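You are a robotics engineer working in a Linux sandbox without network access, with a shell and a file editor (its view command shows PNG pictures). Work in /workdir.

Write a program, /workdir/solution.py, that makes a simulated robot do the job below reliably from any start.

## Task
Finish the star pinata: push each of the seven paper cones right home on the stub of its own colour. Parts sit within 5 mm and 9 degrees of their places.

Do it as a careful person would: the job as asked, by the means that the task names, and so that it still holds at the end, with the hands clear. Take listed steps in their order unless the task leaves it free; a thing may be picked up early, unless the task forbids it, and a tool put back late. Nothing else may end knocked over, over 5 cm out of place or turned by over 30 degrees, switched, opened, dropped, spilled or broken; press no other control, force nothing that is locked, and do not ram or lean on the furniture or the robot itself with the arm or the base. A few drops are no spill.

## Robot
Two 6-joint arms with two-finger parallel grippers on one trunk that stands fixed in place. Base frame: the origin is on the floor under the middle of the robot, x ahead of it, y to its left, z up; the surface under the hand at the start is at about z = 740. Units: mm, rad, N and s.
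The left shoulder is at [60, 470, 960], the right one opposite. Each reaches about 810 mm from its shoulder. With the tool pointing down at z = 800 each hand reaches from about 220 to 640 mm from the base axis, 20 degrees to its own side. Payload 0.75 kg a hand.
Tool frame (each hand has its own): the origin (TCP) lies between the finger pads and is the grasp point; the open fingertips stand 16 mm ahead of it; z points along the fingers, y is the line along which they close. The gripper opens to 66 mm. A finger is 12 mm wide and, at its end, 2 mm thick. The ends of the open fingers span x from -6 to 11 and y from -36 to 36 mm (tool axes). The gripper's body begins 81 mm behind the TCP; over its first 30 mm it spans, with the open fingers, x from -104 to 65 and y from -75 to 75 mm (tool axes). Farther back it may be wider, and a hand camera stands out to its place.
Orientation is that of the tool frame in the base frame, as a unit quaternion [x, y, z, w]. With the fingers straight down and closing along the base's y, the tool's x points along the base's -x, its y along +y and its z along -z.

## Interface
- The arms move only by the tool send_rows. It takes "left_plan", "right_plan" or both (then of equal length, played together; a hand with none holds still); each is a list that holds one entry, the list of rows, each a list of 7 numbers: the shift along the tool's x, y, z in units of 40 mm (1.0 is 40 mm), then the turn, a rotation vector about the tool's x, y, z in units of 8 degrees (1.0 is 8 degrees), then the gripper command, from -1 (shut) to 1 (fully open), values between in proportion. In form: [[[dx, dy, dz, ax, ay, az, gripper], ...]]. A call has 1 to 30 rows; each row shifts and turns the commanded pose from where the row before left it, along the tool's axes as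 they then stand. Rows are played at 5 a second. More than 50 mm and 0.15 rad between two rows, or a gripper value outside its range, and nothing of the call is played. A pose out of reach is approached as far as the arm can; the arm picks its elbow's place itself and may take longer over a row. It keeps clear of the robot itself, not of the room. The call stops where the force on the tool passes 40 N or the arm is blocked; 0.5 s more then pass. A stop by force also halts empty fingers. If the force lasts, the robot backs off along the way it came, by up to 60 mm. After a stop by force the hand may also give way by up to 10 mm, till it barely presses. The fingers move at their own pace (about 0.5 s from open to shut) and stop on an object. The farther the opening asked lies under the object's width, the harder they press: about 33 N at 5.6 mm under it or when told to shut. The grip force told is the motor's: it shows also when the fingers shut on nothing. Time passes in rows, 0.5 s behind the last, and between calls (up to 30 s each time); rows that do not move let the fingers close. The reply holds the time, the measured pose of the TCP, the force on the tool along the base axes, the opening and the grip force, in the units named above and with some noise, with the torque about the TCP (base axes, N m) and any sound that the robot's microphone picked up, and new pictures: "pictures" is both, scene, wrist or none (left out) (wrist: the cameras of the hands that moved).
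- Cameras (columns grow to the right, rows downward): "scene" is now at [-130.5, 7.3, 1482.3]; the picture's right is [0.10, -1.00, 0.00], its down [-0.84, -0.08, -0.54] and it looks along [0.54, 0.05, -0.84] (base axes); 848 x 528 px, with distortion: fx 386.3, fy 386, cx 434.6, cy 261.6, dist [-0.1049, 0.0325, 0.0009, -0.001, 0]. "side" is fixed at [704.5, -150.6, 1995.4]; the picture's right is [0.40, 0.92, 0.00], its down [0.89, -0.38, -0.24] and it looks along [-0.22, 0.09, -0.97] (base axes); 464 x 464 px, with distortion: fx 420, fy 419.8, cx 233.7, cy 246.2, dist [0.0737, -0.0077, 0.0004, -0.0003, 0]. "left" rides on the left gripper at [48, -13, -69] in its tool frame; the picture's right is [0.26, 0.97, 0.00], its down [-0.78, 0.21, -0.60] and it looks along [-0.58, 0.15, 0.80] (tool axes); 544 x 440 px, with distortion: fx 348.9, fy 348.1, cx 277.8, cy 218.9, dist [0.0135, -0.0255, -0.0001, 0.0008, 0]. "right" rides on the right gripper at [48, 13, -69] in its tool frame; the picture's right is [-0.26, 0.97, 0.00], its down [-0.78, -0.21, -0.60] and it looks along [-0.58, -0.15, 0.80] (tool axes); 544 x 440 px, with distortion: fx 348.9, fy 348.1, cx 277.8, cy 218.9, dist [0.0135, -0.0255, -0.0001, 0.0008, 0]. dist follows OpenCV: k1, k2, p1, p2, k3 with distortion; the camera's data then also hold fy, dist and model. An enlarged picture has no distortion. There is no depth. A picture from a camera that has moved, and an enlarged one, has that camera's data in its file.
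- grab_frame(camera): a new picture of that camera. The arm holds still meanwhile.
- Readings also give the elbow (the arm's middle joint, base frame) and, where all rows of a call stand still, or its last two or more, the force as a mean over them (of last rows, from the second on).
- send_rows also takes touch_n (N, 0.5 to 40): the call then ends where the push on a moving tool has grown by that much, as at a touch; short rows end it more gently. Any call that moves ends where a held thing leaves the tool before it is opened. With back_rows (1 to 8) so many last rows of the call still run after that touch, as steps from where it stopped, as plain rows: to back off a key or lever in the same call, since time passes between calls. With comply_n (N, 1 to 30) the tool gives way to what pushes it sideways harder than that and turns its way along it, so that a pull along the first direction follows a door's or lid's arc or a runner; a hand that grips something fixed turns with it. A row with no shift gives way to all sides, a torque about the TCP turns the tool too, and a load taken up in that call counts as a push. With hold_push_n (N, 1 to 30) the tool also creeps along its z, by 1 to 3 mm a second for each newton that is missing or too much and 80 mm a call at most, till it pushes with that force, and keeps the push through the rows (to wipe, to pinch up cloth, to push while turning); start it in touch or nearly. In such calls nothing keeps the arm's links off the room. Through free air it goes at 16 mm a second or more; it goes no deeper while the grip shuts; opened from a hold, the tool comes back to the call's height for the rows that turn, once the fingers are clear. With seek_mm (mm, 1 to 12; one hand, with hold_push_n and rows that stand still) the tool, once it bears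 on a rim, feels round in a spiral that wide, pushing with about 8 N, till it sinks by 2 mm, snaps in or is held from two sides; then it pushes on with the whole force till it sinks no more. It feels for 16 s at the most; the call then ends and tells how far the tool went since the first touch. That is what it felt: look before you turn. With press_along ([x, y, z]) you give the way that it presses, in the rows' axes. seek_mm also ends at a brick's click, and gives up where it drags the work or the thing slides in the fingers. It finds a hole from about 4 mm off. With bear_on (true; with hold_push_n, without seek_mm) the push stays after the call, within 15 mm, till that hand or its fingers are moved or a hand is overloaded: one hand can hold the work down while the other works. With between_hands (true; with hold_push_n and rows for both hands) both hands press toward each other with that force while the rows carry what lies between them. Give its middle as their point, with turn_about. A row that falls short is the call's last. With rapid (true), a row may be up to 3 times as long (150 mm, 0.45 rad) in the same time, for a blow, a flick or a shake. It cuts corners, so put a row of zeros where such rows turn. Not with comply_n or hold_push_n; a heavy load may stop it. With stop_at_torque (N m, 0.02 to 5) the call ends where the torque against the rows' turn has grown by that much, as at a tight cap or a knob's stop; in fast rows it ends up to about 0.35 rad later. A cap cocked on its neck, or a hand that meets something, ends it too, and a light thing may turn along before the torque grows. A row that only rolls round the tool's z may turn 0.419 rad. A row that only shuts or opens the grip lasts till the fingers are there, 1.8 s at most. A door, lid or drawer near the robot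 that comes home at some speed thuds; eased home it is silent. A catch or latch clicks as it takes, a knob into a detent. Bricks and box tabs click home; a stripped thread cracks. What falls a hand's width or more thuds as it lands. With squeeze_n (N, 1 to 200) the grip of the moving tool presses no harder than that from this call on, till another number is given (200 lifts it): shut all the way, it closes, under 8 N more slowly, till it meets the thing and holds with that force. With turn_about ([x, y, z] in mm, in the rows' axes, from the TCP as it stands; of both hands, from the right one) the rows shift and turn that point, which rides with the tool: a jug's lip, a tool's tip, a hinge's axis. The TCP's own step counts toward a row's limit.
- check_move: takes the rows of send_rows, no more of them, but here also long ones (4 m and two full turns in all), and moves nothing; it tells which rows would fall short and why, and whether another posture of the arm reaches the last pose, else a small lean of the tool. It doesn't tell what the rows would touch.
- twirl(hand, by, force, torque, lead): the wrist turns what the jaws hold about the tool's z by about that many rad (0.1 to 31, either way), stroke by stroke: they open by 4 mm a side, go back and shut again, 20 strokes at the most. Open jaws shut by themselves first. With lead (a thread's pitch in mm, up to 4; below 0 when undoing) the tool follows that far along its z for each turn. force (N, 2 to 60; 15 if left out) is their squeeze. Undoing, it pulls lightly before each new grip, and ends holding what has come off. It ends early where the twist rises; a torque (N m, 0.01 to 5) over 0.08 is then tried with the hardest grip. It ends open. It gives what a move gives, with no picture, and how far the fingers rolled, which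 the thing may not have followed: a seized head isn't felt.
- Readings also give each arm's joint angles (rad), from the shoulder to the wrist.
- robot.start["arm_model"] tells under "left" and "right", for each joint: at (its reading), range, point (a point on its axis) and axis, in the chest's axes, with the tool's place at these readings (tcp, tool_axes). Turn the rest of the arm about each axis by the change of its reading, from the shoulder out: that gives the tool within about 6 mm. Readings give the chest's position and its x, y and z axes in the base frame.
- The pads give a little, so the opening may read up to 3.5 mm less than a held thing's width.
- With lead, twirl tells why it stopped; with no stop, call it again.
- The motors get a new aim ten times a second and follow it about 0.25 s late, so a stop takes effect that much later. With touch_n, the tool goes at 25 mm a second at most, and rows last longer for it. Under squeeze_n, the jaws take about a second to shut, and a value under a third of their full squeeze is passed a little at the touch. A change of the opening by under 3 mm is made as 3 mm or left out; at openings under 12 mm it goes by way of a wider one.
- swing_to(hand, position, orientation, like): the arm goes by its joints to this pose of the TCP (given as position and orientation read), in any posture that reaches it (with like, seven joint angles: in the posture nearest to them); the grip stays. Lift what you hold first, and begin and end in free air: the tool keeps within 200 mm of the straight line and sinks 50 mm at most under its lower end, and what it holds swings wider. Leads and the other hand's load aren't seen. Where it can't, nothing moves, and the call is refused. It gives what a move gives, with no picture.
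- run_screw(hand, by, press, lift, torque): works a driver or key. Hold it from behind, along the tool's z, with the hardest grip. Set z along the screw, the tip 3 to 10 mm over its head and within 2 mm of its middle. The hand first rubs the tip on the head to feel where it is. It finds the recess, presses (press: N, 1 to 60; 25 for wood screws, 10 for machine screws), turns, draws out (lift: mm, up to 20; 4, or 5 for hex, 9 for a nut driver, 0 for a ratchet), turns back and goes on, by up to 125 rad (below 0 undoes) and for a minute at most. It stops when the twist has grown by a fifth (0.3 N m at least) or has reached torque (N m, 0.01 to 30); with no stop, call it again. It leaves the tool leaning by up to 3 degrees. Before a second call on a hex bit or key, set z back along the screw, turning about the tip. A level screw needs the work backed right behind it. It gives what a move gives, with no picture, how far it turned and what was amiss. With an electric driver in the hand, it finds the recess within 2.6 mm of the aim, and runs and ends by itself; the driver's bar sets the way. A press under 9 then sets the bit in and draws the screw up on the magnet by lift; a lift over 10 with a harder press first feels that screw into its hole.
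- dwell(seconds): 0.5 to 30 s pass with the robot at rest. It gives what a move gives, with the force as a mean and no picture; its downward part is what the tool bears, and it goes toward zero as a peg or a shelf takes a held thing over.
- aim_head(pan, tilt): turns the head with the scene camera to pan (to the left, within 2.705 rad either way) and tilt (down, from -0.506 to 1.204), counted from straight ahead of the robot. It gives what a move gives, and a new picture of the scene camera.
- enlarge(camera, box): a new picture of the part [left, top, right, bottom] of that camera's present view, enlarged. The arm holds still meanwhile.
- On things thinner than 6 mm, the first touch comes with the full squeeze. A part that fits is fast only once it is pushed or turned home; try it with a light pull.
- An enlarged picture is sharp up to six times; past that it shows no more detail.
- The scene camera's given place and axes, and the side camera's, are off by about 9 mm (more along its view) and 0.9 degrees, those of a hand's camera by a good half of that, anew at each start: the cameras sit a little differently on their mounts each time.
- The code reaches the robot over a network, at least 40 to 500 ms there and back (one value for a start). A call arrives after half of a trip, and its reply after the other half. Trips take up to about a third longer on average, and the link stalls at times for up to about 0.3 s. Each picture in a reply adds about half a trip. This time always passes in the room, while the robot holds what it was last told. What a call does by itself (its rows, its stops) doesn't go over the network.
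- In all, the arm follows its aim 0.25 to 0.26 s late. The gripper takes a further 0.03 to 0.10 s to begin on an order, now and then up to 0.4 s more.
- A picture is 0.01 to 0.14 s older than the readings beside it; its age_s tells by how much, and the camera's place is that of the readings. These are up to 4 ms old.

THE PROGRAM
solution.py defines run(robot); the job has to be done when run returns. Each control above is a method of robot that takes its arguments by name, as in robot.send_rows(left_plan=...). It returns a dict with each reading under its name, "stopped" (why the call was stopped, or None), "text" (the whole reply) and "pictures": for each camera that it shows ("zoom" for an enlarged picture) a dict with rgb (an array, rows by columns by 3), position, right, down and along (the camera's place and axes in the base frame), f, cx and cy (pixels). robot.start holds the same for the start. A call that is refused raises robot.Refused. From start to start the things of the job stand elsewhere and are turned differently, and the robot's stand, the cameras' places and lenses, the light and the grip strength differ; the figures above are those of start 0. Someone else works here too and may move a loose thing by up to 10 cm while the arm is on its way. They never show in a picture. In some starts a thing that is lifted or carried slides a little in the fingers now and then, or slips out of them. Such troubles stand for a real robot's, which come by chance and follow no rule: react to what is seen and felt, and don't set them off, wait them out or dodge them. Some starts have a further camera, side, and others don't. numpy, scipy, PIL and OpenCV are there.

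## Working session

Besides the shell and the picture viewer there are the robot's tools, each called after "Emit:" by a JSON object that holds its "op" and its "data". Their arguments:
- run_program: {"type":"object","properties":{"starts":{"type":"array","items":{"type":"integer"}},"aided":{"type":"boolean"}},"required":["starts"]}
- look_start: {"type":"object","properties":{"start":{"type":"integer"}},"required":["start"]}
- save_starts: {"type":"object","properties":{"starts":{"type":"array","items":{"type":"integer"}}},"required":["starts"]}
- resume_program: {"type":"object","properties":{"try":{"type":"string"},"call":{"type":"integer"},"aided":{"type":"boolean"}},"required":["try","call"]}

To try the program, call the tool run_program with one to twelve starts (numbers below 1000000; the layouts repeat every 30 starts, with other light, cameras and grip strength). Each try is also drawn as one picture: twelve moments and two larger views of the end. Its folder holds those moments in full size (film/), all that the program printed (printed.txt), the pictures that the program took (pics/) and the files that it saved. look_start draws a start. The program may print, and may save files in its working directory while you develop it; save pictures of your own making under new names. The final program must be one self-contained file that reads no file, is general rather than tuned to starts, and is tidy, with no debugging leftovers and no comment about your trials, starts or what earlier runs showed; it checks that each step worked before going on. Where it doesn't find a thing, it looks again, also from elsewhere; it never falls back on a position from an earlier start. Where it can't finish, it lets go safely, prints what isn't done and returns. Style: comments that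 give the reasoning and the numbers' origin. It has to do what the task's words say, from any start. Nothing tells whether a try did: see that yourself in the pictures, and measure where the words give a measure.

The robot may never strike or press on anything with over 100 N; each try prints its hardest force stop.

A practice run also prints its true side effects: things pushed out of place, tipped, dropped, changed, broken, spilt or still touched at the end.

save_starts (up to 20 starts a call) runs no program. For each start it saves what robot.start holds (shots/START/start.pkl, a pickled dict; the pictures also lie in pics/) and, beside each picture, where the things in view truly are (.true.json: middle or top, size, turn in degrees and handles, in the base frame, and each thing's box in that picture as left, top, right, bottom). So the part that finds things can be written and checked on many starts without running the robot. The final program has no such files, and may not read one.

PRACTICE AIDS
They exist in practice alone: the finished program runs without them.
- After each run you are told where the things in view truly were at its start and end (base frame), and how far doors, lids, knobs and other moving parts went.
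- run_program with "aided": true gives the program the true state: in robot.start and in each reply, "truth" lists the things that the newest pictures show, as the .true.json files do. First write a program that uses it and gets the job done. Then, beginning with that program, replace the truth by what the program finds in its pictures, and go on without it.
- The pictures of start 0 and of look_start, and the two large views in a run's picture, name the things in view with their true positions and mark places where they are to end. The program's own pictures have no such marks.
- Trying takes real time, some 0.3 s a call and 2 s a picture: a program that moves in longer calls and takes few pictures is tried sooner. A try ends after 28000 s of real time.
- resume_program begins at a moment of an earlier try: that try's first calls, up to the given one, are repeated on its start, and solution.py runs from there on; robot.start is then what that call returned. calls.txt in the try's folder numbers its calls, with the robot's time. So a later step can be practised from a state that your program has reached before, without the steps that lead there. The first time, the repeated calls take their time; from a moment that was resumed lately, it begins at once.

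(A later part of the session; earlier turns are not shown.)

```bash
cd /workdir && cat src/p4_plan.py
```

```text
# ------------------------------------------------------------------------------------------------
# Room to move. Arms and things are strings of beads: rows of x, y, z and radius.
# ------------------------------------------------------------------------------------------------
# One finger (y counts from its pad), then the gripper's rail, its two cameras and its motor.
FINGER_BEADS = np.array([[3.5, 1, 10, 7], [3.5, 4, -5, 9], [3.5, 6, -22, 13], [-6.5, 9, -42, 12],
                         [13.5, 9, -42, 12], [-12.5, 11, -64, 13], [19.5, 11, -64, 13]])
GRIPPER_BEADS = np.array([[0, y, -100, 31] for y in (-54, -18, 18, 54)] + [
    [-79, 0, -107, 28], [-45, 0, -120, 20], [53, -10, -77, 17], [53, 10, -77, 17],
    [0, 0, -140, 35], [0, 0, -175, 34], [0, 0, -200, 36]])
CONE_BEADS = np.array([[0, 0, s, r] for s, r in
                       ((11, 24), (32, 21), (55, 16), (75, 11), (93, 8), (112, 12))])
CORE_BEAD = np.array([[0, 0, 0, 70]])
STUB_BEAD = np.array([[0, 0, 86, 19]])
FOOT_BEADS = np.array([[*about(2, k * 45 * DEG)[:2, 0] * 48, -108, 20] for k in range(8)])
BASE_BEADS = np.array([[60, y, 880, 70] for y in (-470, 470)])
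LEVERS = np.array([450, 450, 400, 150, 200, 120])       # the length that each joint swings
HOME = 3.0                              # the gap at a cone's mouth that is let pass; 5 are allowed
DECK_EDGE, DECK_TOP = 178.0, 833.0      # the platform that the arms are mounted on


def placed(frame, beads):
    points = carry(frame, beads[:, :3])
    return np.concatenate([points, np.broadcast_to(beads[:, 3:], points.shape[:-1] + (1,))], -1)


def held_beads(arm):
    return None if arm.held is None else placed(arm.held, CONE_BEADS)


def arm_beads(arm, joints, opening, load=None):
    """`load` are the beads of a held thing, in the tool's frame."""
    elbow, wrist, hand = arm.frames(joints)
    finger = FINGER_BEADS + [0, opening / 2, 0, 0]
    beads = [finger, finger * [1, -1, 1, 1], GRIPPER_BEADS] + ([] if load is None else [load])
    shoulder = arm.shoulder[:3, 3]
    limbs = np.stack([shoulder + (elbow - shoulder) * k for k in (0.6, 0.8)]
                     + [elbow + (wrist - elbow) * k / 6 for k in range(6)], -2)
    limbs = np.concatenate([limbs, np.full(limbs.shape[:-1] + (1,), 42.0)], -1)
    return np.concatenate([placed(hand, np.vstack(beads)), limbs], -2)


class Room:
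    """What has to be kept clear of."""

    def __init__(self, beads, leaflet):
        self.beads = np.vstack([BASE_BEADS] + beads)
        self.leaflet = leaflet

    def clearance(self, beads):
        """The least gap between each string of beads and all but the table (mm)."""
        points, radii = beads[..., :3], beads[..., 3]
        x, y, z = np.moveaxis(points, -1, 0)
        others = cdist(points.reshape(-1, 3), self.beads[:, :3]) - self.beads[:, 3]
        gaps = [others.min(1).reshape(radii.shape), np.maximum(x - DECK_EDGE, z - DECK_TOP),
                np.maximum(740 - np.abs(y), z - 1000)]      # other furniture stands at the sides
        if self.leaflet is not None:
            box, half = self.leaflet
            outside = np.maximum(np.abs((points - box[:3, 3]) @ box[:3, :3]) - half, 0)
            gaps.append(np.linalg.norm(outside, axis=-1))
        return (np.min(gaps, 0) - radii).min(-1)


def over_table(beads):
    return (beads[..., 2] - beads[..., 3]).min(-1) - TABLE


class Layout:
    """Where the things are believed to be."""

    def __init__(self, ball=None, loose=(), seated=(), leaflet=None):
        self.ball = ball
        self.loose = dict(loose)         # cones on the table
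        self.seated = dict(seated)       # cones on the ball, each in its stub's frame
        self.leaflet = leaflet

    def copy(self, ball=None):
        return Layout(self.ball if ball is None else ball, self.loose, self.seated, self.leaflet)

    def cone(self, colour):
        if colour in self.seated:
            return self.ball @ stub_frame(colour) @ self.seated[colour]
        return self.loose[colour]

    def pending(self):
        """The cones that are still to be put on or to be pushed home."""
        return [colour for colour in ORDER if colour in self.loose
                or colour in self.seated and self.seated[colour][2, 3] > SEAT + HOME]

    def point_solids(self, spare=None):
        return cone_solids(*(self.cone(colour) for colour in self.seated if colour != spare))

    def star_beads(self, spare=None):
        """The ball with its cones, in its own frame; without the stub that a hand works at."""
        beads = [FOOT_BEADS] + ([CORE_BEAD] if spare is None else [])
        for colour in ORDER:
            if colour != spare:
                beads.append(placed(stub_frame(colour), STUB_BEAD) if colour not in self.seated else
                             placed(stub_frame(colour) @ self.seated[colour], CONE_BEADS))
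        return np.vstack(beads)

    def room(self, cone=None, stub=None, star=True, more=()):
        """All things but the loose cone or the stub that a hand works at."""
        beads = [placed(c, CONE_BEADS) for colour, c in self.loose.items() if colour != cone]
        if star and self.ball is not None:
            beads.append(placed(self.ball, self.star_beads(stub)))
        return Room(beads + list(more), self.leaflet)


def reach_left(joints):
    """How far a posture is from the joints' limits and from a straight elbow, in mm's worth."""
    # The shoulder's limit bounds the reach over the table, so it is used almost to the end.
    spare = np.minimum(joints - LOWEST, HIGHEST - joints) * [100, 160, 100, 100, 100, 100] - [5, 0, 5, 5, 5, 5]
    return np.min([spare.min(-1),
                   60 * (joints[..., 2] - CRANK - 0.25), 100 * (2.05 - np.abs(joints[..., 4]))], 0)


def rate(arm, hands, room, opening=OPEN, load=None):
    """Marks ways of moving, each a series of nearby poses, in both postures of the wrist.

    A pose's mark is its clearance or the reach left, whichever is less. Fine work is also kept
    away from a straight wrist, where small moves spin the forearm. Gives joints and marks.
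    """
    joints = arm.postures(hands)
    marks = np.minimum(reach_left(joints), 100 * (np.abs(joints[..., 4]) - 0.1))
    marks[..., 1:][np.abs(np.diff(joints, axis=-2)).max(-1) > 0.7] = -99
    worth = np.minimum.accumulate(marks, -1) > 0
    marks[worth] = np.minimum(marks[worth], room.clearance(arm_beads(arm, joints[worth], opening, load)))
    return joints, marks


def route(arm, goal, room):
    """Corners of a short and roomy way for the joints, from where they are to a goal."""
    start, dice = arm.goal, np.random.default_rng(0)
    best = (np.inf, None)
    for attempt in range(400):
        # Corners lie near the straight way, with the shoulder raised; later ones stray farther.
        corners = start + np.sort(dice.uniform(-0.3, 1.3, 2)).clip(0, 1)[:, None] * (goal - start)
        if attempt:
            spread = np.array([0.2, 0.1, 0.25, 0.4, 0.4, 0.4]) * min(attempt / 60, 2)
            corners += dice.normal(size=(2, 6)) * spread
            corners[:, 1] -= dice.uniform(0, 0.6)
            if reach_left(corners).min() < 0:
                continue
        corners = np.vstack([start, corners, goal])
        path = np.vstack([np.linspace(a, b, int(np.linalg.norm((b - a) * LEVERS) / 15) + 2)
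                          for a, b in zip(corners, corners[1:])])
        gone = np.r_[0, np.cumsum(np.linalg.norm(np.diff(path, axis=0) * LEVERS, axis=1))]
        beads = arm_beads(arm, path, arm.read("finger_gap"), held_beads(arm))
        gaps = np.minimum(room.clearance(beads), over_table(beads))
        # On its way an arm trails by up to 20 mm. Only near the ends may there be less room.
        wanted = np.minimum(np.minimum(gaps[0] + gone / 5, gaps[-1] + (gone[-1] - gone) / 5) - 3, 35)
        if not attempt and (gaps > wanted).all():
            return [goal]
        cost = gone[-1] + (np.maximum(40 - gaps, 0) ** 2).sum() / 2
        if (gaps > np.minimum(wanted, 15) - 3).all() and cost < best[0]:
            best = (cost, list(corners[1:]))
        if attempt >= 50 and best[1]:
            break
    if best[1] is None:
        raise Trouble(f"there is no free way for the {arm.name} arm")
    return best[1]


# ------------------------------------------------------------------------------------------------
# Plans. A hand on a round thing is `frame @ grip`: the frame is the thing's, spun about its axis,
# and the hand leans in from the frame's -x side.
# ------------------------------------------------------------------------------------------------
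def grip_at(place, slant, depth):
    """The fingers' middle plane (x = 3.5 in the tool's frame) through a place on the axis."""
    return along(place) @ pose(about(1, np.pi - slant * DEG)) @ pose(place=[-3.5, 0, -depth])


# On a cone's collar. At 47 degrees the tassel just clears the gripper's body and the hand's camera
# the table, and that camera looks past the cone's mouth at the stub. Over a lying cone the body
# needs 10 degrees more; the other slants serve only to lay it down in a better place.
CONE_GRIP = grip_at(16, 47, 4)
FAR_GRIP = grip_at(50, 62, 4)               # reaches 30 mm farther, to fetch a cone nearer
LYING_GRIPS = [grip_at(16, slant, 4) for slant in (57, 80, 100, 120, 138)]
BALL_GRIPS = [grip_at(91, lean, 0) for lean in (10, 25, 40, 55)]  # the fingertips just over the rosette
APPROACH = np.array([-55.0, 0.0, 30.0])     # from here the hand's camera sees the place of the grip
LIFT = 150.0                                # a lifted cone clears the standing ones
STAND_OFF = 128.0                           # along a stub: its tip is in view, 27 mm from the cone
GOOD, LEAST = 14.0, 3.0                     # marks that are wanted, and that will do at need

Plan = namedtuple("Plan", "mark arm frame grip joints")


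def spun(frame, degrees):
    return frame @ pose(about(2, np.asarray(degrees) * DEG))


def drawn_back(frame, share):
    return frame @ pose(place=share * APPROACH)


def best_plan(arm, frames, grip, joints, marks):
    """Of ways that have room enough, the one with the least twisted wrist."""
    worst = marks.min(-1)
    liking = (np.minimum(worst, 24) + np.minimum(reach_left(joints).min(-1), 50) / 10
              - np.abs(joints[..., 0, 3]) - np.abs(joints[..., 0, 5]) / 2)
    wrist, way = np.unravel_index(np.argmax(np.where(worst > LEAST, liking + 99, worst)), worst.shape)
    return Plan(worst[wrist, way], arm, frames[way], grip, joints[wrist, way, 0])


def grips_for(cone):
    """The ways to hold a loose cone; with the first one it can be put on."""
    return [CONE_GRIP, FAR_GRIP] if upright(cone) else LYING_GRIPS


def plan_take(arm, layout, colour, grip):
    """How to take a cone from the table and lift it; the same way serves to put it down."""
    cone = layout.loose[colour]
    if upright(cone):
        frames = spun(cone, np.arange(0, 360, 10))
    else:
        frames = with_y_toward(cone, np.cross(UP, cone[:3, 2]))[None]
    ways = ([drawn_back(frames, share) for share in (1, 0.5)]
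            + [shifted(frames, share * LIFT * UP) for share in (0, 0.33, 0.67, 1)])
    return best_plan(arm, frames, grip, *rate(arm, np.stack(ways, 1) @ grip, layout.room(cone=colour),
                                              load=placed(inv(grip), CONE_BEADS)))


def plan_any_take(arms, layout, colour):
    return max((plan_take(arm, layout, colour, grip) for grip in grips_for(layout.loose[colour]) for arm in arms),
               key=lambda plan: min(plan.mark, GOOD))


def plan_leave(arm, layout, colour, grip, standing, spots):
    """Where to put down a held cone so that it is easy to take again, or None."""
    layout, shoulder = layout.copy(), arm.shoulder[:2, 3]
    others = [cone[:2, 3] for other, cone in layout.loose.items() if other != colour]
    # 450 mm from the shoulder is the middle of the arm's range; the star's points reach out 190 mm.
    cost = (np.abs(np.linalg.norm(spots - shoulder, axis=1) - 450) / 3
            + np.maximum(330 - np.linalg.norm(spots - layout.ball[:2, 3], axis=1), 0)
            + np.maximum(150 - cdist(spots, np.reshape(others, (-1, 2))), 0).sum(1))
    plans = []
    for spot in spots[np.argsort(cost)[:120:3]]:
        toward = np.arctan2(*(shoulder - spot)[::-1])
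        for heading in [None] if standing else toward + np.array([0, -35, 35, -70, 70]) * DEG:
            layout.loose[colour] = cone = resting_cone(spot, heading)
            if cdist((cone @ along(90))[None, :2, 3], spots).min() < 20:       # its tip, too, is over the table
                plan = plan_take(arm, layout, colour, grip)
                again = plan_take(arm, layout, colour, grips_for(cone)[0])
                plans.append(plan._replace(mark=min(plan.mark, again.mark)))
                if plans[-1].mark >= GOOD + 5:
                    return plans[-1]
    return max((plan for plan in plans if plan.mark >= LEAST), key=lambda plan: plan.mark, default=None)


def plan_shift(arms, layout, spots):
    """A cone that lies awkwardly, or is in such a one's way, and how to take it; or (None, None)."""
    def mark(colour, without):
        rest = {other: cone for other, cone in layout.loose.items() if other != without}
        return plan_any_take(arms, Layout(loose=rest, leaflet=layout.leaflet), colour).mark

    awkward = [colour for colour, cone in layout.loose.items()
               if max(plan_take(arm, layout, colour, grips_for(cone)[0]).mark for arm in arms) < LEAST]
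    in_the_way = [colour for colour in layout.loose if any(
        other != colour and min(mark(other, colour), GOOD) > mark(other, None) + 3 for other in awkward)]
    for colour in awkward + in_the_way:
        take = plan_any_take(arms, layout, colour)
        if take.mark >= LEAST and plan_leave(take.arm, layout, colour, take.grip, upright(layout.loose[colour]), spots):
            return colour, take
    return None, None


def plan_put(arm, layout, colour, grip=CONE_GRIP):
    """How to push a cone on its stub and leave it there. The frame is that of the seat."""
    spins = np.arange(0, 360, 10) if colour == TOP else np.arange(-70, 71, 10)
    frames = spun(layout.ball @ stub_frame(colour) @ along(SEAT), spins)
    ways = ([frames @ along(share * (STAND_OFF - SEAT)) for share in (1, 0.5, 0)]
            + [drawn_back(frames, share) for share in (0.5, 1)])
    return best_plan(arm, frames, grip, *rate(arm, np.stack(ways, 1) @ grip, layout.room(colour, colour)))


def plan_cone(arms, layout, colour):
    """The best way to take a cone that also lets it be put on, or None."""
    plans = []
    for arm in arms:
        if colour in layout.seated:
            plans.append(plan_put(arm, layout, colour))
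        elif distance(layout.loose[colour], arm.shoulder) < 840:
            put = plan_put(arm, layout, colour, grips_for(layout.loose[colour])[0])
            if put.mark >= LEAST:
                take = plan_take(arm, layout, colour, put.grip)
                plans.append(take._replace(mark=min(take.mark, put.mark)))
    return max((plan for plan in plans if plan.mark >= LEAST), key=lambda plan: plan.mark, default=None)


def next_cone(arms, layout):
    """The first cone in the leaflet's order that has room enough, else the one that has most."""
    pending = layout.pending()
    best = (None, None)
    for colour in pending:
        if colour == TOP and len(pending) > 1:
            continue
        plan = plan_cone(arms, layout, colour)
        if plan and plan.mark >= GOOD:
            return colour, plan
        if plan and (best[1] is None or plan.mark > best[1].mark):
            best = (colour, plan)
    return best


def plan_look(arm, point, room, near):
    """Joints, close to the given ones, from which the hand's camera sees a point from a safe way off."""
    # The fingers hide the lower half of the picture, and a held cone all but its top quarter.
    angle, spans = (20, (240, 290, 340)) if arm.held is None else (11, (290, 340))
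    sight = about(1, -angle * DEG) @ UP
    hands = np.array([
        pose(about(2, heading * DEG) @ about(1, (180 - lean) * DEG), point)
        @ pose(place=-arm.mount[:3, 3] - span * sight)
        for heading, lean, span in product(range(0, 360, 15), (0, 15, 30, 45), spans)])
    joints, marks = rate(arm, hands[:, None], room, load=held_beads(arm))
    joints, marks = joints.reshape(-1, 6), marks.ravel()
    # In passing, a wrist that is nearly straight does no harm, so only clearance has to be ample.
    gaps = room.clearance(arm_beads(arm, joints, OPEN, held_beads(arm)))
    liking = np.minimum(gaps, 55) + np.minimum(marks, 15) - np.linalg.norm((joints - near) * LEVERS, axis=1) / 12
    if marks.max() < LEAST:
        raise Trouble(f"the {arm.name} arm cannot look at {point.round()}")
    return joints[np.argmax(np.where(marks >= LEAST, liking, -np.inf))]


def turn_to(start, end):
    return wrap(yaw_of(end) - yaw_of(start))


def ball_path(start, end):
    share = np.linspace(0, 1, 25)
    x, y = (start[:2, 3] + np.outer(share, end[:2, 3] - start[:2, 3])).T
    return ball_pose(x, y, yaw_of(start) + share * turn_to(start, end))


def plan_stroke(arms, layout, target):
    """The grip on the top stub that brings the ball farthest toward a target.

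    Gives the plan and the ball's poses on the way, or None.
    """
    path = ball_path(layout.ball, target)
    around = layout.room(star=False)
    gaps = around.clearance(placed(path, layout.star_beads()))
    if gaps.min() < min(GOOD, gaps[0] - 1):
        return None
    best = (0, None)
    for arm, grip in product(arms, BALL_GRIPS):
        frames = spun(layout.ball, np.arange(0, 360, 15))
        carried = path @ (inv(layout.ball) @ frames)[:, None]
        ways = np.concatenate([drawn_back(frames, 1)[:, None], drawn_back(frames, 0.5)[:, None], carried], 1)
        joints, marks = rate(arm, ways @ grip, around)
        # Wherever the stroke ends, the hand has to be able to draw back.
        marks[..., 2:] = np.minimum(marks[..., 2:], rate(arm, drawn_back(carried, 1) @ grip, around)[1])
        for wrist, way in np.ndindex(marks.shape[:2]):
            count = int((np.minimum.accumulate(marks[wrist, way]) > 8).sum())
            liking = count + marks[wrist, way, :count].min(initial=30) / 31
            if count > 4 and liking > best[0]:
                best = (liking, (Plan(0, arm, frames[way], grip, joints[wrist, way, 0]), path[:count - 2]))
    return best[1]


def worth(arms, layout, thorough):
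    """What the cones are worth that can be put on, one after another, with the ball left as it is.

    A thorough count also gives a little for cones that can at least be taken up.
    """
    layout, total = layout.copy(), 0.0
    while True:
        colour, plan = next_cone(arms, layout)
        if plan is None:
            break
        total += 10 + 2 * min(plan.mark, GOOD + 3) + min(plan.mark, 24) / 2
        layout.loose.pop(colour, None)
        layout.seated[colour] = along(SEAT)
    if thorough:
        marks = np.array([plan_any_take(arms, layout, colour).mark for colour in layout.loose])
        total += np.minimum(marks[marks >= LEAST], GOOD + 3).sum()
    return total


def plan_ball(arms, layout, spots, thorough):
    """A pose for the ball that is worth the move, or None.

    Cones sit loosely on their stubs, so the ball is best handled early and seldom.
    """
    here = layout.ball[:2, 3]
    feet = np.array([cone[:2, 3] for cone in layout.loose.values()]).reshape(-1, 2)
    around = layout.room(star=False)
    # Both arms reach best 370 mm ahead of the middle; the star's points reach out 190 mm.
    cost = np.linalg.norm(spots - [370, 0], axis=1) + np.maximum(190 - cdist(spots, feet), 0).sum(1)
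    count, spacing = (18, 65) if thorough else (6, 45)
    places = [here]
    for spot in spots[np.argsort(cost)]:
        if len(places) < count and cdist([spot], places).min() > spacing:
            gaps = around.clearance(placed(ball_path(layout.ball, ball_pose(*spot, 0)), layout.star_beads()))
            if gaps.min() > min(GOOD + 4, gaps[0] - 1):
                places.append(spot)
    staying = worth(arms, layout, thorough)
    options = []
    for place, yaw in product(places, np.arange(0, 360, 15) * DEG):
        target = ball_pose(*place, yaw)
        effort = abs(turn_to(layout.ball, target)) + 3 * (place is not here)
        if staying and not thorough:
            effort += 5 + 2 * len(layout.seated)
        options.append((worth(arms, layout.copy(target), thorough) - effort - staying, target))
    for gain, target in sorted(options, key=lambda option: -option[0])[:20]:
        if gain > 0 and plan_stroke(arms, layout, target):
            return target
    return None


def table_spots(layout):
    """Places known to be on the table: among the things as first seen, or a little behind them."""
    feet = np.array([cone[:2, 3] for cone in layout.loose.values()] + [layout.ball[:2, 3] + [-40, y] for y in (-40, 40)])
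    borders = ConvexHull(np.vstack([feet, feet + [120, 0]])).equations
    grid = np.mgrid[290:620:20.0, -560:561:20.0].reshape(2, -1).T
    # The ball's foot is 30 mm wider all round than a cone.
    return grid[((grid - [30, 0]) @ borders[:, :2].T + borders[:, 2]).max(1) < 0]
```

```bash
cd /workdir && cat src/p5_job.py; cat dev/hook.py; cat dev/build.sh
```

```text
# ------------------------------------------------------------------------------------------------
# The job
# ------------------------------------------------------------------------------------------------
CONE_SQUEEZE = 12.0      # a cone cracks at about 20 N
BALL_SQUEEZE = 30.0
BALL_LIFT = 9.0
STEPS = 45               # seven cones and a few moves of the ball, with ample room for mishaps


class Job:
    def __init__(self, robot):
        self.link = Link(robot)
        self.arms = [Arm(self.link, name) for name in ("left", "right")]
        self.layout = Layout()
        self.level = pose()          # what sets the head camera's given pose right
        self.spots = None
        self.carried = None          # the colour in a hand, the cone as it rested, and the grip
        self.target = None           # where the ball is being brought
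        self.ball_placed = False     # the ball has been placed for the next cone
        self.searches = 0
        self.surveyed = {arm: 0 for arm in self.arms}     # sightings that a survey has borne out

    # -- Moving through free air ---------------------------------------------------------------

    def go(self, arm, joints):
        others = [arm_beads(other, other.joints, OPEN, held_beads(other)) for other in self.arms if other is not arm]
        arm.follow(route(arm, joints, self.layout.room(more=others)))

    def withdraw(self, arm):
        """Lets go of all but a cone that is being carried, and gets out from among the things."""
        if arm.held is not None and arm.read("finger_gap") < 8:
            print(f"The {self.carried.colour} cone has slipped out.")
            arm.held = self.carried = None
        if arm.held is None and arm.opening < OPEN:
            arm.grip(OPEN)
        if arm.way_out is not None:
            way_out, arm.way_out = arm.way_out, None
            arm.line([way_out])

    def park(self):
        """Both hands go high up at the sides, where they hide nothing from the head."""
        for arm in self.arms:
            self.withdraw(arm)
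            if np.abs(arm.goal - arm.rest).max() > 0.05:
                self.go(arm, arm.rest)

    # -- Looking with the head -----------------------------------------------------------------

    def zoom(self, wide, point, half):
        """An enlarged view of so many mm above and below a point."""
        half = np.minimum(half * wide.scale(point) * np.array([1.6, 1.0]), wide.size / 2 - 1)
        middle = np.clip(wide.project(point), half, wide.size - 1 - half)
        box = np.round(np.r_[middle - half, middle + half]).astype(int).tolist()
        picture = self.link.call("enlarge", camera="scene", box=box)["pictures"]["zoom"]
        return View(picture, self.level @ given_camera(picture))

    def wide_view(self):
        picture = self.link.picture("scene")
        return View(picture, self.level @ given_camera(picture))

    def survey_ball(self, wide):
        """The ball's pose and a close view of it."""
        guess, _ = search_ball(wide)
        close = self.zoom(wide, guess[:3, 3] + 20 * UP, 165)
        known = self.layout.copy(guess)
        first = self.layout.ball is None
        doubt = [15, 15, 9, 0.7, 0.7, 8] if first else [15, 15, 0.5, 0.2, 0.2, 8]
        ball, share = guess, 0
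        for search in (14, 4):
            known.ball, share = fit_outline(close, ball_shape(known.seated), guess, doubt, search,
                                            close.cover(known.point_solids()), "self", known.ball)
        log("ball", share)
        if share < 0.25:
            raise Trouble("the head does not find the ball")
        ball = known.ball
        if first:
            # The ball stands upright at a known height: that tells the camera's tilt and height.
            tilt = turn(np.cross(ball[:3, 2], UP))
            self.level = pose(tilt, wide.eye - tilt @ wide.eye)
            self.level[2, 3] += BALL_Z - (self.level @ ball)[2, 3]
            ball = self.level @ ball
        return ball_pose(*ball[:2, 3], yaw_of(ball)), close.within(inv(self.level)) if first else close

    def survey_cone(self, wide, colour, layout):
        """A loose cone's pose, or None."""
        solids = ball_solids(layout.ball) + layout.point_solids()
        tried = []
        for _, guess in search_cone(wide, colour, wide.cover(solids, 4)):
            middle = (guess @ along(55))[:3, 3]
            if all(np.linalg.norm(wide.project(middle) - pixel) > 25 for pixel in tried):
                tried.append(wide.project(middle))
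                close = self.zoom(wide, middle, 100)
                cone = find_cone(close, colour, close.cover(solids, 3))
                if cone is not None:
                    return cone
        # A cone that cannot be made out behind the ball is taken to be where it was last seen.
        cone = self.layout.loose.get(colour)
        if cone is not None:
            axis = wide.project(carry(cone, np.outer(np.arange(0, 100, 5), UP)))
            if wide.lookup(wide.cover(solids, 10), axis).mean() > 0.3:
                return cone
        return None

    def survey(self):
        self.park()
        old, wide = self.layout, self.wide_view()
        ball, close = self.survey_ball(wide)
        wide = wide if old.ball is not None else wide.within(inv(self.level))
        new = Layout(ball, leaflet=old.leaflet or search_leaflet(wide))
        colours = [colour for colour in ORDER if not self.carried or colour != self.carried.colour]
        for colour in colours:
            # Only the top cone can stand in front of another one.
            hidden = close.cover(cone_solids(ball @ along(SEAT))) if TOP in old.seated and colour != TOP else None
            shows, cone = find_seated(close, ball, colour, hidden)
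            if cone is not None or shows and colour in old.seated:
                new.seated[colour] = old.seated[colour] if cone is None else cone
        for colour in colours:
            cone = None if colour in new.seated else self.survey_cone(wide, colour, new)
            if cone is not None:
                new.loose[colour] = cone
        # An arm must not learn from a thing that has moved unnoticed.
        pairs = [(cone, new.loose.get(colour)) for colour, cone in old.loose.items()] + [(old.ball, ball)]
        for arm in self.arms:
            for was, now in pairs:
                if was is not None and (now is None or np.abs(twist(was, now) * [1, 1, 1, 0, 0, 100]).max() > 6):
                    arm.forget(self.surveyed[arm], was)
            self.surveyed[arm] = len(arm.sightings)
        self.layout = new
        if self.spots is None and len(new.loose) + len(new.seated) == len(ORDER):
            self.spots = table_spots(new)

    # -- Looking with a hand -------------------------------------------------------------------

    def hidden_from(self, arm, view, spare=None, star=None):
        solids = finger_solids(arm.hand, arm.read("finger_gap")) + (star or self.layout).point_solids(spare)
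        if arm.held is not None:
            solids += cone_solids(arm.hand @ arm.held)
        return view.cover(solids, 1)

    def see_ball(self, arm, view, guess, doubt, start=None):
        """The ball as the hand's camera shows it, or None. `doubt` is in mm."""
        ball, share = guess if start is None else start, 0
        turns = [0.25 * doubt, 0.25 * doubt, 0.4 * doubt]
        for search in (1.5 * doubt, 3):
            hidden = self.hidden_from(arm, view, star=self.layout.copy(ball))
            ball, share = fit_outline(view, ball_shape(self.layout.seated), guess, [doubt] * 3 + turns,
                                      search, hidden, "self", ball)
        log("see_ball", arm, view, guess, ball, share, hidden)
        return ball if share > 0.3 else None

    def see_cone(self, arm, view, colour, guess, doubt, start=None):
        """A loose or seated cone as the hand's camera shows it, or None."""
        cone, share = fit_outline(view, cone_shape(colour), guess, [doubt] * 3 + [0.3 * doubt] * 3, 1.5 * doubt,
                                  self.hidden_from(arm, view, colour), self.layout.ball, start)
        log("see_cone", arm, view, guess, cone, share, colour)
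        return with_y_toward(cone, guess[:3, 1]) if share > 0.35 else None

    def see_held(self, arm):
        """Measures how the cone sits in the fingers, where it may slide and pivot. Gives the view."""
        view = arm.look()
        if arm.read("finger_gap") < 8:
            raise Trouble(f"the {arm.name} hand is empty")
        own = view.within(arm.hand @ arm.held)
        for search in (4, 14):
            cone, share = fit_outline(own, cone_shape(self.carried.colour), pose(), [5, 1.5, 5, 2, 10, 1], search)
            if share > 0.4:
                break
        log("see_held", arm, view, cone, share, self.carried.colour)
        if share < 0.3:
            self.carried = self.carried._replace(grip=None)
            raise Trouble("the cone cannot be made out in the fingers")
        arm.held = with_y_toward(arm.held @ cone, [0, 1, 0])
        return view

    def look_ahead(self, arm, colour, known, near):
        """Looks at a cone, or at the ball, from a safe way off: is it still there?

        The arm learns its errors from it. Gives the thing's pose as the arm now sees it.
        """
        point = (known @ along(30))[:3, 3]
        self.go(arm, plan_look(arm, point, self.layout.room(), near))
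        view = arm.look() if arm.held is None else self.see_held(arm)
        seen = self.see_cone(arm, view, colour, known, 9) if colour else self.see_ball(arm, view, known, 9)
        if seen is None:
            raise Trouble(f"the {f'{colour} cone' if colour else 'ball'} is not where it was")
        if not colour:
            seen = arm.learn(seen, known, [2, 2, 2, 0.7, 0.7, 1])
        elif upright(known) and colour in self.layout.loose:
            seen = arm.learn(seen, known, [3, 3, 2, 1.5, 1.5, 90])
        if distance(seen, known) > 15:
            raise Trouble(f"the {f'{colour} cone' if colour else 'ball'} has moved")
        return seen

    def calibrate(self, arm):
        """Three views of the ball, with the wrist turned differently, tell an arm's errors."""
        ball = self.layout.ball
        for roll, pitch in ((0, 1.0), (0.9, 0.7), (-0.9, 0.7)):
            near = np.r_[np.arctan2(*(ball[:2, 3] - arm.shoulder[:2, 3])[::-1]), 0, 1.5, roll, pitch, -roll / 2]
            self.go(arm, plan_look(arm, ball[:3, 3], self.layout.room(), near))
            view = arm.look()
            seen = self.see_ball(arm, view, ball, 20, None if arm.sightings else search_ball(view)[0])
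            if seen is not None:
                arm.learn(seen, ball, [2, 2, 2, 0.7, 0.7, 1])
        if len(arm.sightings) < 2:
            raise Trouble(f"the {arm.name} hand does not find the ball")

    def search(self, missing):
        """The head does not see these cones: the hands look over the table, from place to place."""
        self.searches += 1
        ball = self.layout.ball[:3, 3]
        points = [ball + [120, 0, -100], ball + [0, 100, -100], ball + [0, -100, -100]]
        for point in points + [np.array([x, y, TABLE]) for y in (200, 450, -450, -200) for x in (300, 550)]:
            arm = self.arms[int(point[1] < 0)]
            for other in self.arms:
                if other is not arm:
                    self.go(other, other.rest)
            near = np.r_[np.arctan2(*(point[:2] - arm.shoulder[:2, 3])[::-1]), 0, 1.5, 0, 1.2, 0]
            self.go(arm, plan_look(arm, point, self.layout.room(), near))
            view = arm.look()
            hidden = self.hidden_from(arm, view) | view.cover(ball_solids(self.layout.ball), 4)
            for colour in missing:
                cone = find_cone(view, colour, hidden)
                if cone is not None:
                    self.layout.loose[colour] = cone
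                    return

    # -- Handling ------------------------------------------------------------------------------

    def reach(self, plan, colour):
        """Brings the open fingers round a cone or, with no colour, the top stub.

        Gives the plan's frame as the hand has seen it.
        """
        arm = plan.arm
        known = plan.frame if colour else self.layout.ball
        if colour in self.layout.seated:
            known = with_y_toward(self.layout.cone(colour), plan.frame[:3, 1])
        spin = pose() if colour else inv(known) @ plan.frame
        seen = self.look_ahead(arm, colour, known, plan.joints)
        self.go(arm, nearest(arm.postures(drawn_back(seen @ spin, 1) @ plan.grip), plan.joints))
        for share, doubt in ((1, 5), (0.45, 3)):
            arm.settle(drawn_back(seen @ spin, share) @ plan.grip, 3)
            view = arm.look()
            closer = self.see_cone(arm, view, colour, seen, doubt) if colour else self.see_ball(arm, view, seen, doubt)
            if closer is None or distance(closer, seen) > 12:
                raise Trouble(f"the {f'{colour} cone' if colour else 'ball'} is no longer before the hand")
            seen = closer
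            arm.way_out = drawn_back(seen @ spin, 1) @ plan.grip
        arm.settle(seen @ spin @ plan.grip, 1.6, 6)
        if distance(arm.hand, seen @ spin @ plan.grip) > 5:
            raise Trouble(f"the {arm.name} arm falls short")
        return seen @ spin

    def grasp(self, plan, colour):
        arm, cone = plan.arm, self.layout.cone(colour)
        frame = self.reach(plan, colour)
        gap = arm.grip(0, squeeze_n=CONE_SQUEEZE)
        if not 18 < gap < 50:
            raise Trouble(f"the fingers have closed to {gap} mm, not on the {colour} cone")
        arm.held = inv(plan.grip)
        self.carried = Carried(colour, cone, plan.grip)
        self.layout.loose.pop(colour, None)
        self.layout.seated.pop(colour, None)
        return frame

    def take(self, plan, colour):
        arm = plan.arm
        arm.way_out = shifted(self.grasp(plan, colour), LIFT * UP) @ plan.grip
        self.withdraw(arm)
        self.see_held(arm)

    def put_down(self, arm):
        colour, cone, grip = self.carried
        grip = inv(arm.held) if grip is None else grip
        plan = plan_leave(arm, self.layout, colour, grip, upright(cone), self.spots)
        if plan is None:
            raise Trouble(f"there is no room to put down the {colour} cone")
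        above = shifted(plan.frame, LIFT * UP) @ grip
        self.go(arm, nearest(arm.postures(above), plan.joints))
        self.see_held(arm)
        # However it sits in the fingers, the cone comes down until its lowest point is on the table.
        lowest = np.vstack(cone_solids(plan.frame @ grip @ arm.held))[:, 2].min()
        frame = shifted(plan.frame, max(TABLE - lowest, -2) * UP)
        arm.way_out = above
        arm.settle(shifted(frame, 12 * UP) @ grip, 3)
        arm.line([shifted(frame, -2 * UP) @ grip], 3)
        arm.way_out = drawn_back(frame, 1) @ grip
        arm.held = self.carried = None
        self.withdraw(arm)
        self.layout.loose[colour] = plan.frame

    def put_on(self, plan):
        """Slides the carried cone on its stub. The plan's frame is that of the seat."""
        arm, colour = plan.arm, self.carried.colour
        seat = inv(self.layout.ball) @ plan.frame

        def hand_at(place):
            return ball @ seat @ along(place - SEAT) @ inv(arm.held)

        ball = self.look_ahead(arm, None, self.layout.ball, plan.joints)
        self.go(arm, nearest(arm.postures(hand_at(STAND_OFF)), plan.joints))
        for place, doubt in ((STAND_OFF, 4), (STUB_TIP + 13, 2.5)):
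            arm.settle(hand_at(place), 2.5, 6)
            closer = self.see_ball(arm, self.see_held(arm), ball, doubt)
            ball = ball if closer is None else closer
            arm.way_out = hand_at(STAND_OFF)
        if closer is None:
            raise Trouble(f"the {colour} stub is not before the cone")
        arm.settle(hand_at(STUB_TIP + 4), 1.6, 5)
        arm.line([hand_at(STUB_TIP - 8)], 3)
        self.push_home(arm, ball, seat)

    def push_home(self, arm, ball, seat):
        """Pushes the carried cone along its stub until it is seen on the rosette, and lets go.

        A cone slides on with hardly any force and the ball gives way to some 7 N. The arm yields
        by 1.3 mm for each newton, so each push is aimed only 2.5 mm beyond the seat.
        """
        colour = self.carried.colour
        for _ in range(4):
            closer = self.see_ball(arm, self.see_held(arm), ball, 2)
            ball = ball if closer is None else closer
            cone = inv(ball @ seat) @ arm.hand @ arm.held
            log("push", arm, colour, cone)
            if np.linalg.norm(cone[:2, 3]) > 6 or cone[2, 3] > STUB_TIP - SEAT - 1:
                raise Trouble(f"the {colour} cone has caught on its stub")
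            arm.line([shifted(arm.frames(arm.goal)[2], -(max(cone[2, 3], 0) + 2.5) * (ball @ seat)[:3, 2])], 3)
            if cone[2, 3] < 1.5:
                break
        arm.way_out = drawn_back(ball @ seat, 1) @ inv(arm.held)
        arm.held = self.carried = None
        self.layout.seated[colour] = along(SEAT)
        self.withdraw(arm)

    def push_again(self, plan, colour):
        arm, rest = plan.arm, self.layout.seated[colour]
        seat = inv(self.layout.ball) @ plan.frame
        frame = self.grasp(plan, colour)
        try:
            self.push_home(arm, frame @ along(SEAT - rest[2, 3]) @ inv(seat), seat)
        except Trouble:
            arm.held = self.carried = None
            self.layout.seated[colour] = rest
            raise

    def move_ball(self, plan, path):
        """Takes the ball by its top stub and carries it, just clear of the table, along a path."""
        arm = plan.arm
        frame = self.reach(plan, None)
        gap = arm.grip(0, squeeze_n=BALL_SQUEEZE)
        if not 24 < gap < 38:
            raise Trouble(f"the fingers have closed to {gap} mm, not on the top stub")
        frames = frame @ inv(plan.frame) @ path @ inv(path[0]) @ plan.frame
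        unloaded = arm.bias
        try:
            arm.settle(shifted(frames[0], BALL_LIFT * UP) @ plan.grip, 4, 3)
            for frame in frames[::-3][::-1]:
                arm.line([shifted(frame, BALL_LIFT * UP) @ plan.grip], 6)
                arm.correct()
                log("carry", arm)
        finally:
            # The table takes over the weight before the fingers open, or the arm would spring up.
            frame = arm.frames(arm.goal)[2] @ inv(plan.grip)
            frame[2, 3] = frames[0][2, 3]
            arm.way_out = drawn_back(frame, 1) @ plan.grip
            self.layout.ball = frame @ inv(plan.frame) @ path[0]
        arm.line([frame @ plan.grip], 2)
        for bias in np.linspace(arm.bias, unloaded, 4)[1:]:
            arm.bias = bias
            arm.line([frame @ plan.grip])
        self.withdraw(arm)

    # -- Deciding ------------------------------------------------------------------------------

    def deliver(self, arm):
        """Puts on the carried cone or, if that cannot be done as it is held, puts it down."""
        colour, _, grip = self.carried
        if grip is CONE_GRIP or grip is LYING_GRIPS[0]:
            slid = twist(inv(grip), arm.held)
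            plan = plan_put(arm, self.layout, colour, inv(arm.held))
            if plan.mark > 0 and np.linalg.norm(slid[:3]) < 10 and np.linalg.norm(slid[3:]) < 15 * DEG:
                self.put_on(plan)
                self.ball_placed = False
                return
        self.put_down(arm)

    def missing(self):
        present = [*self.layout.loose, *self.layout.seated, *(self.carried[:1] if self.carried else ())]
        return [colour for colour in ORDER if colour not in present]

    def step(self):
        """Does the next thing. Tells whether there was any."""
        for arm in self.arms:
            if arm.held is not None:
                self.deliver(arm)
                return True
        if self.missing() and self.searches < 3:
            self.search(self.missing())
        if self.spots is None:
            self.spots = table_spots(self.layout)
        if not self.layout.pending():
            return False
        for arm in self.arms:
            if len(arm.sightings) < 2:
                self.calibrate(arm)
                return True
        arms, layout = self.arms, self.layout
        if self.target is not None and self.bring_ball():
            return True
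        colour, plan = next_cone(arms, layout)
        if TOP not in layout.seated and (plan is None or not self.ball_placed and (plan.mark < GOOD or not layout.seated)):
            self.target = plan_ball(arms, layout, self.spots, False)
            if self.target is not None and self.bring_ball():
                return True
        if plan is not None:
            log("plan", colour, plan)
            if colour in layout.seated:
                self.push_again(plan, colour)
            else:
                self.take(plan, colour)
                self.deliver(plan.arm)
            return True
        colour, plan = plan_shift(arms, layout, self.spots)
        if plan is not None:
            self.take(plan, colour)
            self.put_down(plan.arm)
            return True
        self.target = None if TOP in layout.seated else plan_ball(arms, layout, self.spots, True)
        return self.target is not None and self.bring_ball()

    def bring_ball(self):
        """Moves the ball toward its target. Tells whether there was a move to make."""
        self.ball_placed = True
        there = distance(self.layout.ball, self.target) < 12 and abs(turn_to(self.layout.ball, self.target)) < 5 * DEG
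        stroke = None if there else plan_stroke(self.arms, self.layout, self.target)
        if stroke is None:
            self.target = None
            return False
        log("stroke", self.target, *stroke)
        self.move_ball(*stroke)
        if distance(stroke[1][-1], self.target) < 1 and abs(turn_to(stroke[1][-1], self.target)) < DEG:
            self.target = None
        return True

    def prepare(self):
        """Parks the arms, finds how the hands' cameras are mounted, and turns the head to the table."""
        self.park()
        for arm in self.arms:
            pictures = [self.link.robot.start["pictures"][arm.name], self.link.picture(arm.name)]
            arm.mount = shifted(arm.mount, search_camera_shift(pictures, arm.mount))
        self.link.call("aim_head", pan=-0.05, tilt=0.78)


Carried = namedtuple("Carried", "colour cone grip")


def run(robot):
    job = Job(robot)
    job.prepare()
    for _ in range(STEPS):
        try:
            job.survey()
            if not job.step():
                break
        except Trouble as trouble:
            print(f"Trouble: {trouble}.")
    undone = [colour for colour in ORDER if colour not in job.layout.seated or colour in job.layout.pending()]
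    print(f"Not done: the {', '.join(undone)} cone(s)." if undone else "All seven cones are home.")

# ---------------- dev hooks (not in final) ----------------
import time as _time
np.set_printoptions(precision=1,suppress=True,linewidth=220)
NAMES='pink yellow green orange blue purple red'.split()
_S={'n':0,'job':None,'calls':0}
def truth(link,name):
    return [t for t in link.reply.get('truth') or [] if t['name']==name]
def draw(view,name,bodies,hid=None):
    im=np.ascontiguousarray(view.rgb[:,:,::-1]).astype(np.uint8)
    if hid is not None:
        cs,_=cv2.findContours(hid,cv2.RETR_LIST,cv2.CHAIN_APPROX_SIMPLE);cv2.drawContours(im,cs,-1,(90,90,90),1)
    for shape,body,hidden,ball in bodies:
        P,N,o,f,n=match_outline(view,shape,body,4,hidden,ball)
        for u,ok in zip(view.project(P),f):
            cv2.circle(im,tuple(int(x) for x in np.round(u)),1,(255,255,255) if ok else (255,255,0),-1)
    cv2.imwrite(f"v{_S['calls']:03d}_{name}.jpg",im)
def true_ball(link):
    t=truth(link,'pinata ball')
    return ball_pose(*t[0]['centre'][:2],(t[0]['yaw']+180)*DEG) if t else None
def rel_truth(link,name):
    Bt=true_ball(link)
    if Bt is None:return ''
    o=[(carry(inv(Bt@stub_frame(name)),np.array([t['centre']]))[0]-[0,0,60.5+SEAT],t['tilt']) for t in truth(link,'paper cone')]
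    return 'true %s %s'%min(o,key=lambda x:np.linalg.norm(x[0])) if o else ''
def log(what,*a):
    job=_S['job'];link=job.link;t=f"c{_S['calls']} t{link.reply['time']:.0f} {what}"
    def d(g,s):
        x=twist(g,s);return f'{x[:3]} {x[3:]/DEG}'
    if what=='see_ball':
        arm,view,guess,ball,share,hid=a;print(t,f'{share:.2f}',d(guess,ball));draw(view,'ball',[(ball_shape(job.layout.seated),ball,hid,ball)],hid)
    elif what=='see_cone':
        arm,view,guess,cone,share,c=a;print(t,c,f'{share:.2f}',d(guess,cone));draw(view,c,[(cone_shape(c),cone,None,None)])
    elif what=='see_held':
        arm,view,cone,share,c=a;g=job.carried.grip
        print(t,c,f'{share:.2f}',d(pose(),(CONE_GRIP if g is None else g)@arm.held@cone),'gap',arm.read('finger_gap'));draw(view,'held',[(cone_shape(c),arm.hand@arm.held@cone,None,None)])
    elif what=='push':
        arm,c,cone=a;print(t,c,cone[:3,3],cone[:2,2]/DEG,'lag',twist(arm.hand,arm.frames(arm.goal)[2])[:3],'F',arm.read('wrist_force'),rel_truth(link,c))
    elif what=='carry':
        arm,=a;print(t,'lag',twist(arm.hand,arm.frames(arm.goal)[2])[:3],'bias',arm.bias/DEG,'F',arm.read('wrist_force'),arm.read('finger_gap'))
    elif what=='plan':
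        c,p=a;print(t,c,p.arm.name,f'{p.mark:.0f}',p.joints/DEG)
    elif what=='stroke':
        tg,p,path=a;print(t,p.arm.name,'to',tg[:2,3],round(yaw_of(tg)/DEG),len(path),p.joints/DEG)
    else:print(t,*a)
_init=Job.__init__
def init(self,robot):
    _S.update(job=self,calls=0);_init(self,robot)
Job.__init__=init
_call=Link.call
def call(self,*a,**k):
    r=_call(self,*a,**k);_S['calls']+=1
    for l in r['text'].split('\n'):
        if 'heard' in l:print('c%d'%_S['calls'],l)
    return r
Link.call=call
_survey=Job.survey
def survey(self):
    _survey(self);L=self.layout
    print(f"c{_S['calls']} t{self.link.reply['time']:.0f} SURVEY ball",L.ball[:2,3],round(yaw_of(L.ball)/DEG,1),'loose',' '.join(f"{c[:2]}{'' if upright(p) else 'L%d'%(np.arctan2(p[1,2],p[0,2])/DEG)}({p[0,3]:.0f},{p[1,3]:.0f})" for c,p in L.loose.items()),
      'seated',' '.join(f"{c[:2]}{p[:3,3]-[0,0,SEAT]}{p[:2,2]/DEG}" for c,p in L.seated.items()),'missing',self.missing(),'leaf',None if L.leaflet is None else L.leaflet[0][:2,3].round())
    if 'truth' in self.link.reply:
        self.link.picture('scene');B=true_ball(self.link)
        if B is not None:print('    true ball',B[:2,3],round(yaw_of(B)/DEG),' '.join(f'{c[:2]} {rel_truth(self.link,c)[5:]}' for c in L.seated))
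Job.survey=survey
_refit=Arm.refit
def refit(self):
    _refit(self);print('      errors',self.name,len(self.sightings),self.errors[:6]/DEG,self.errors[6:9],self.errors[9:]/DEG)
Arm.refit=refit
#!/bin/bash
# build.sh extra files... -> solution.py
cd /workdir; cat src/p*.py "$@" > solution.py; python3 -c "import ast;ast.parse(open('solution.py').read())"
```

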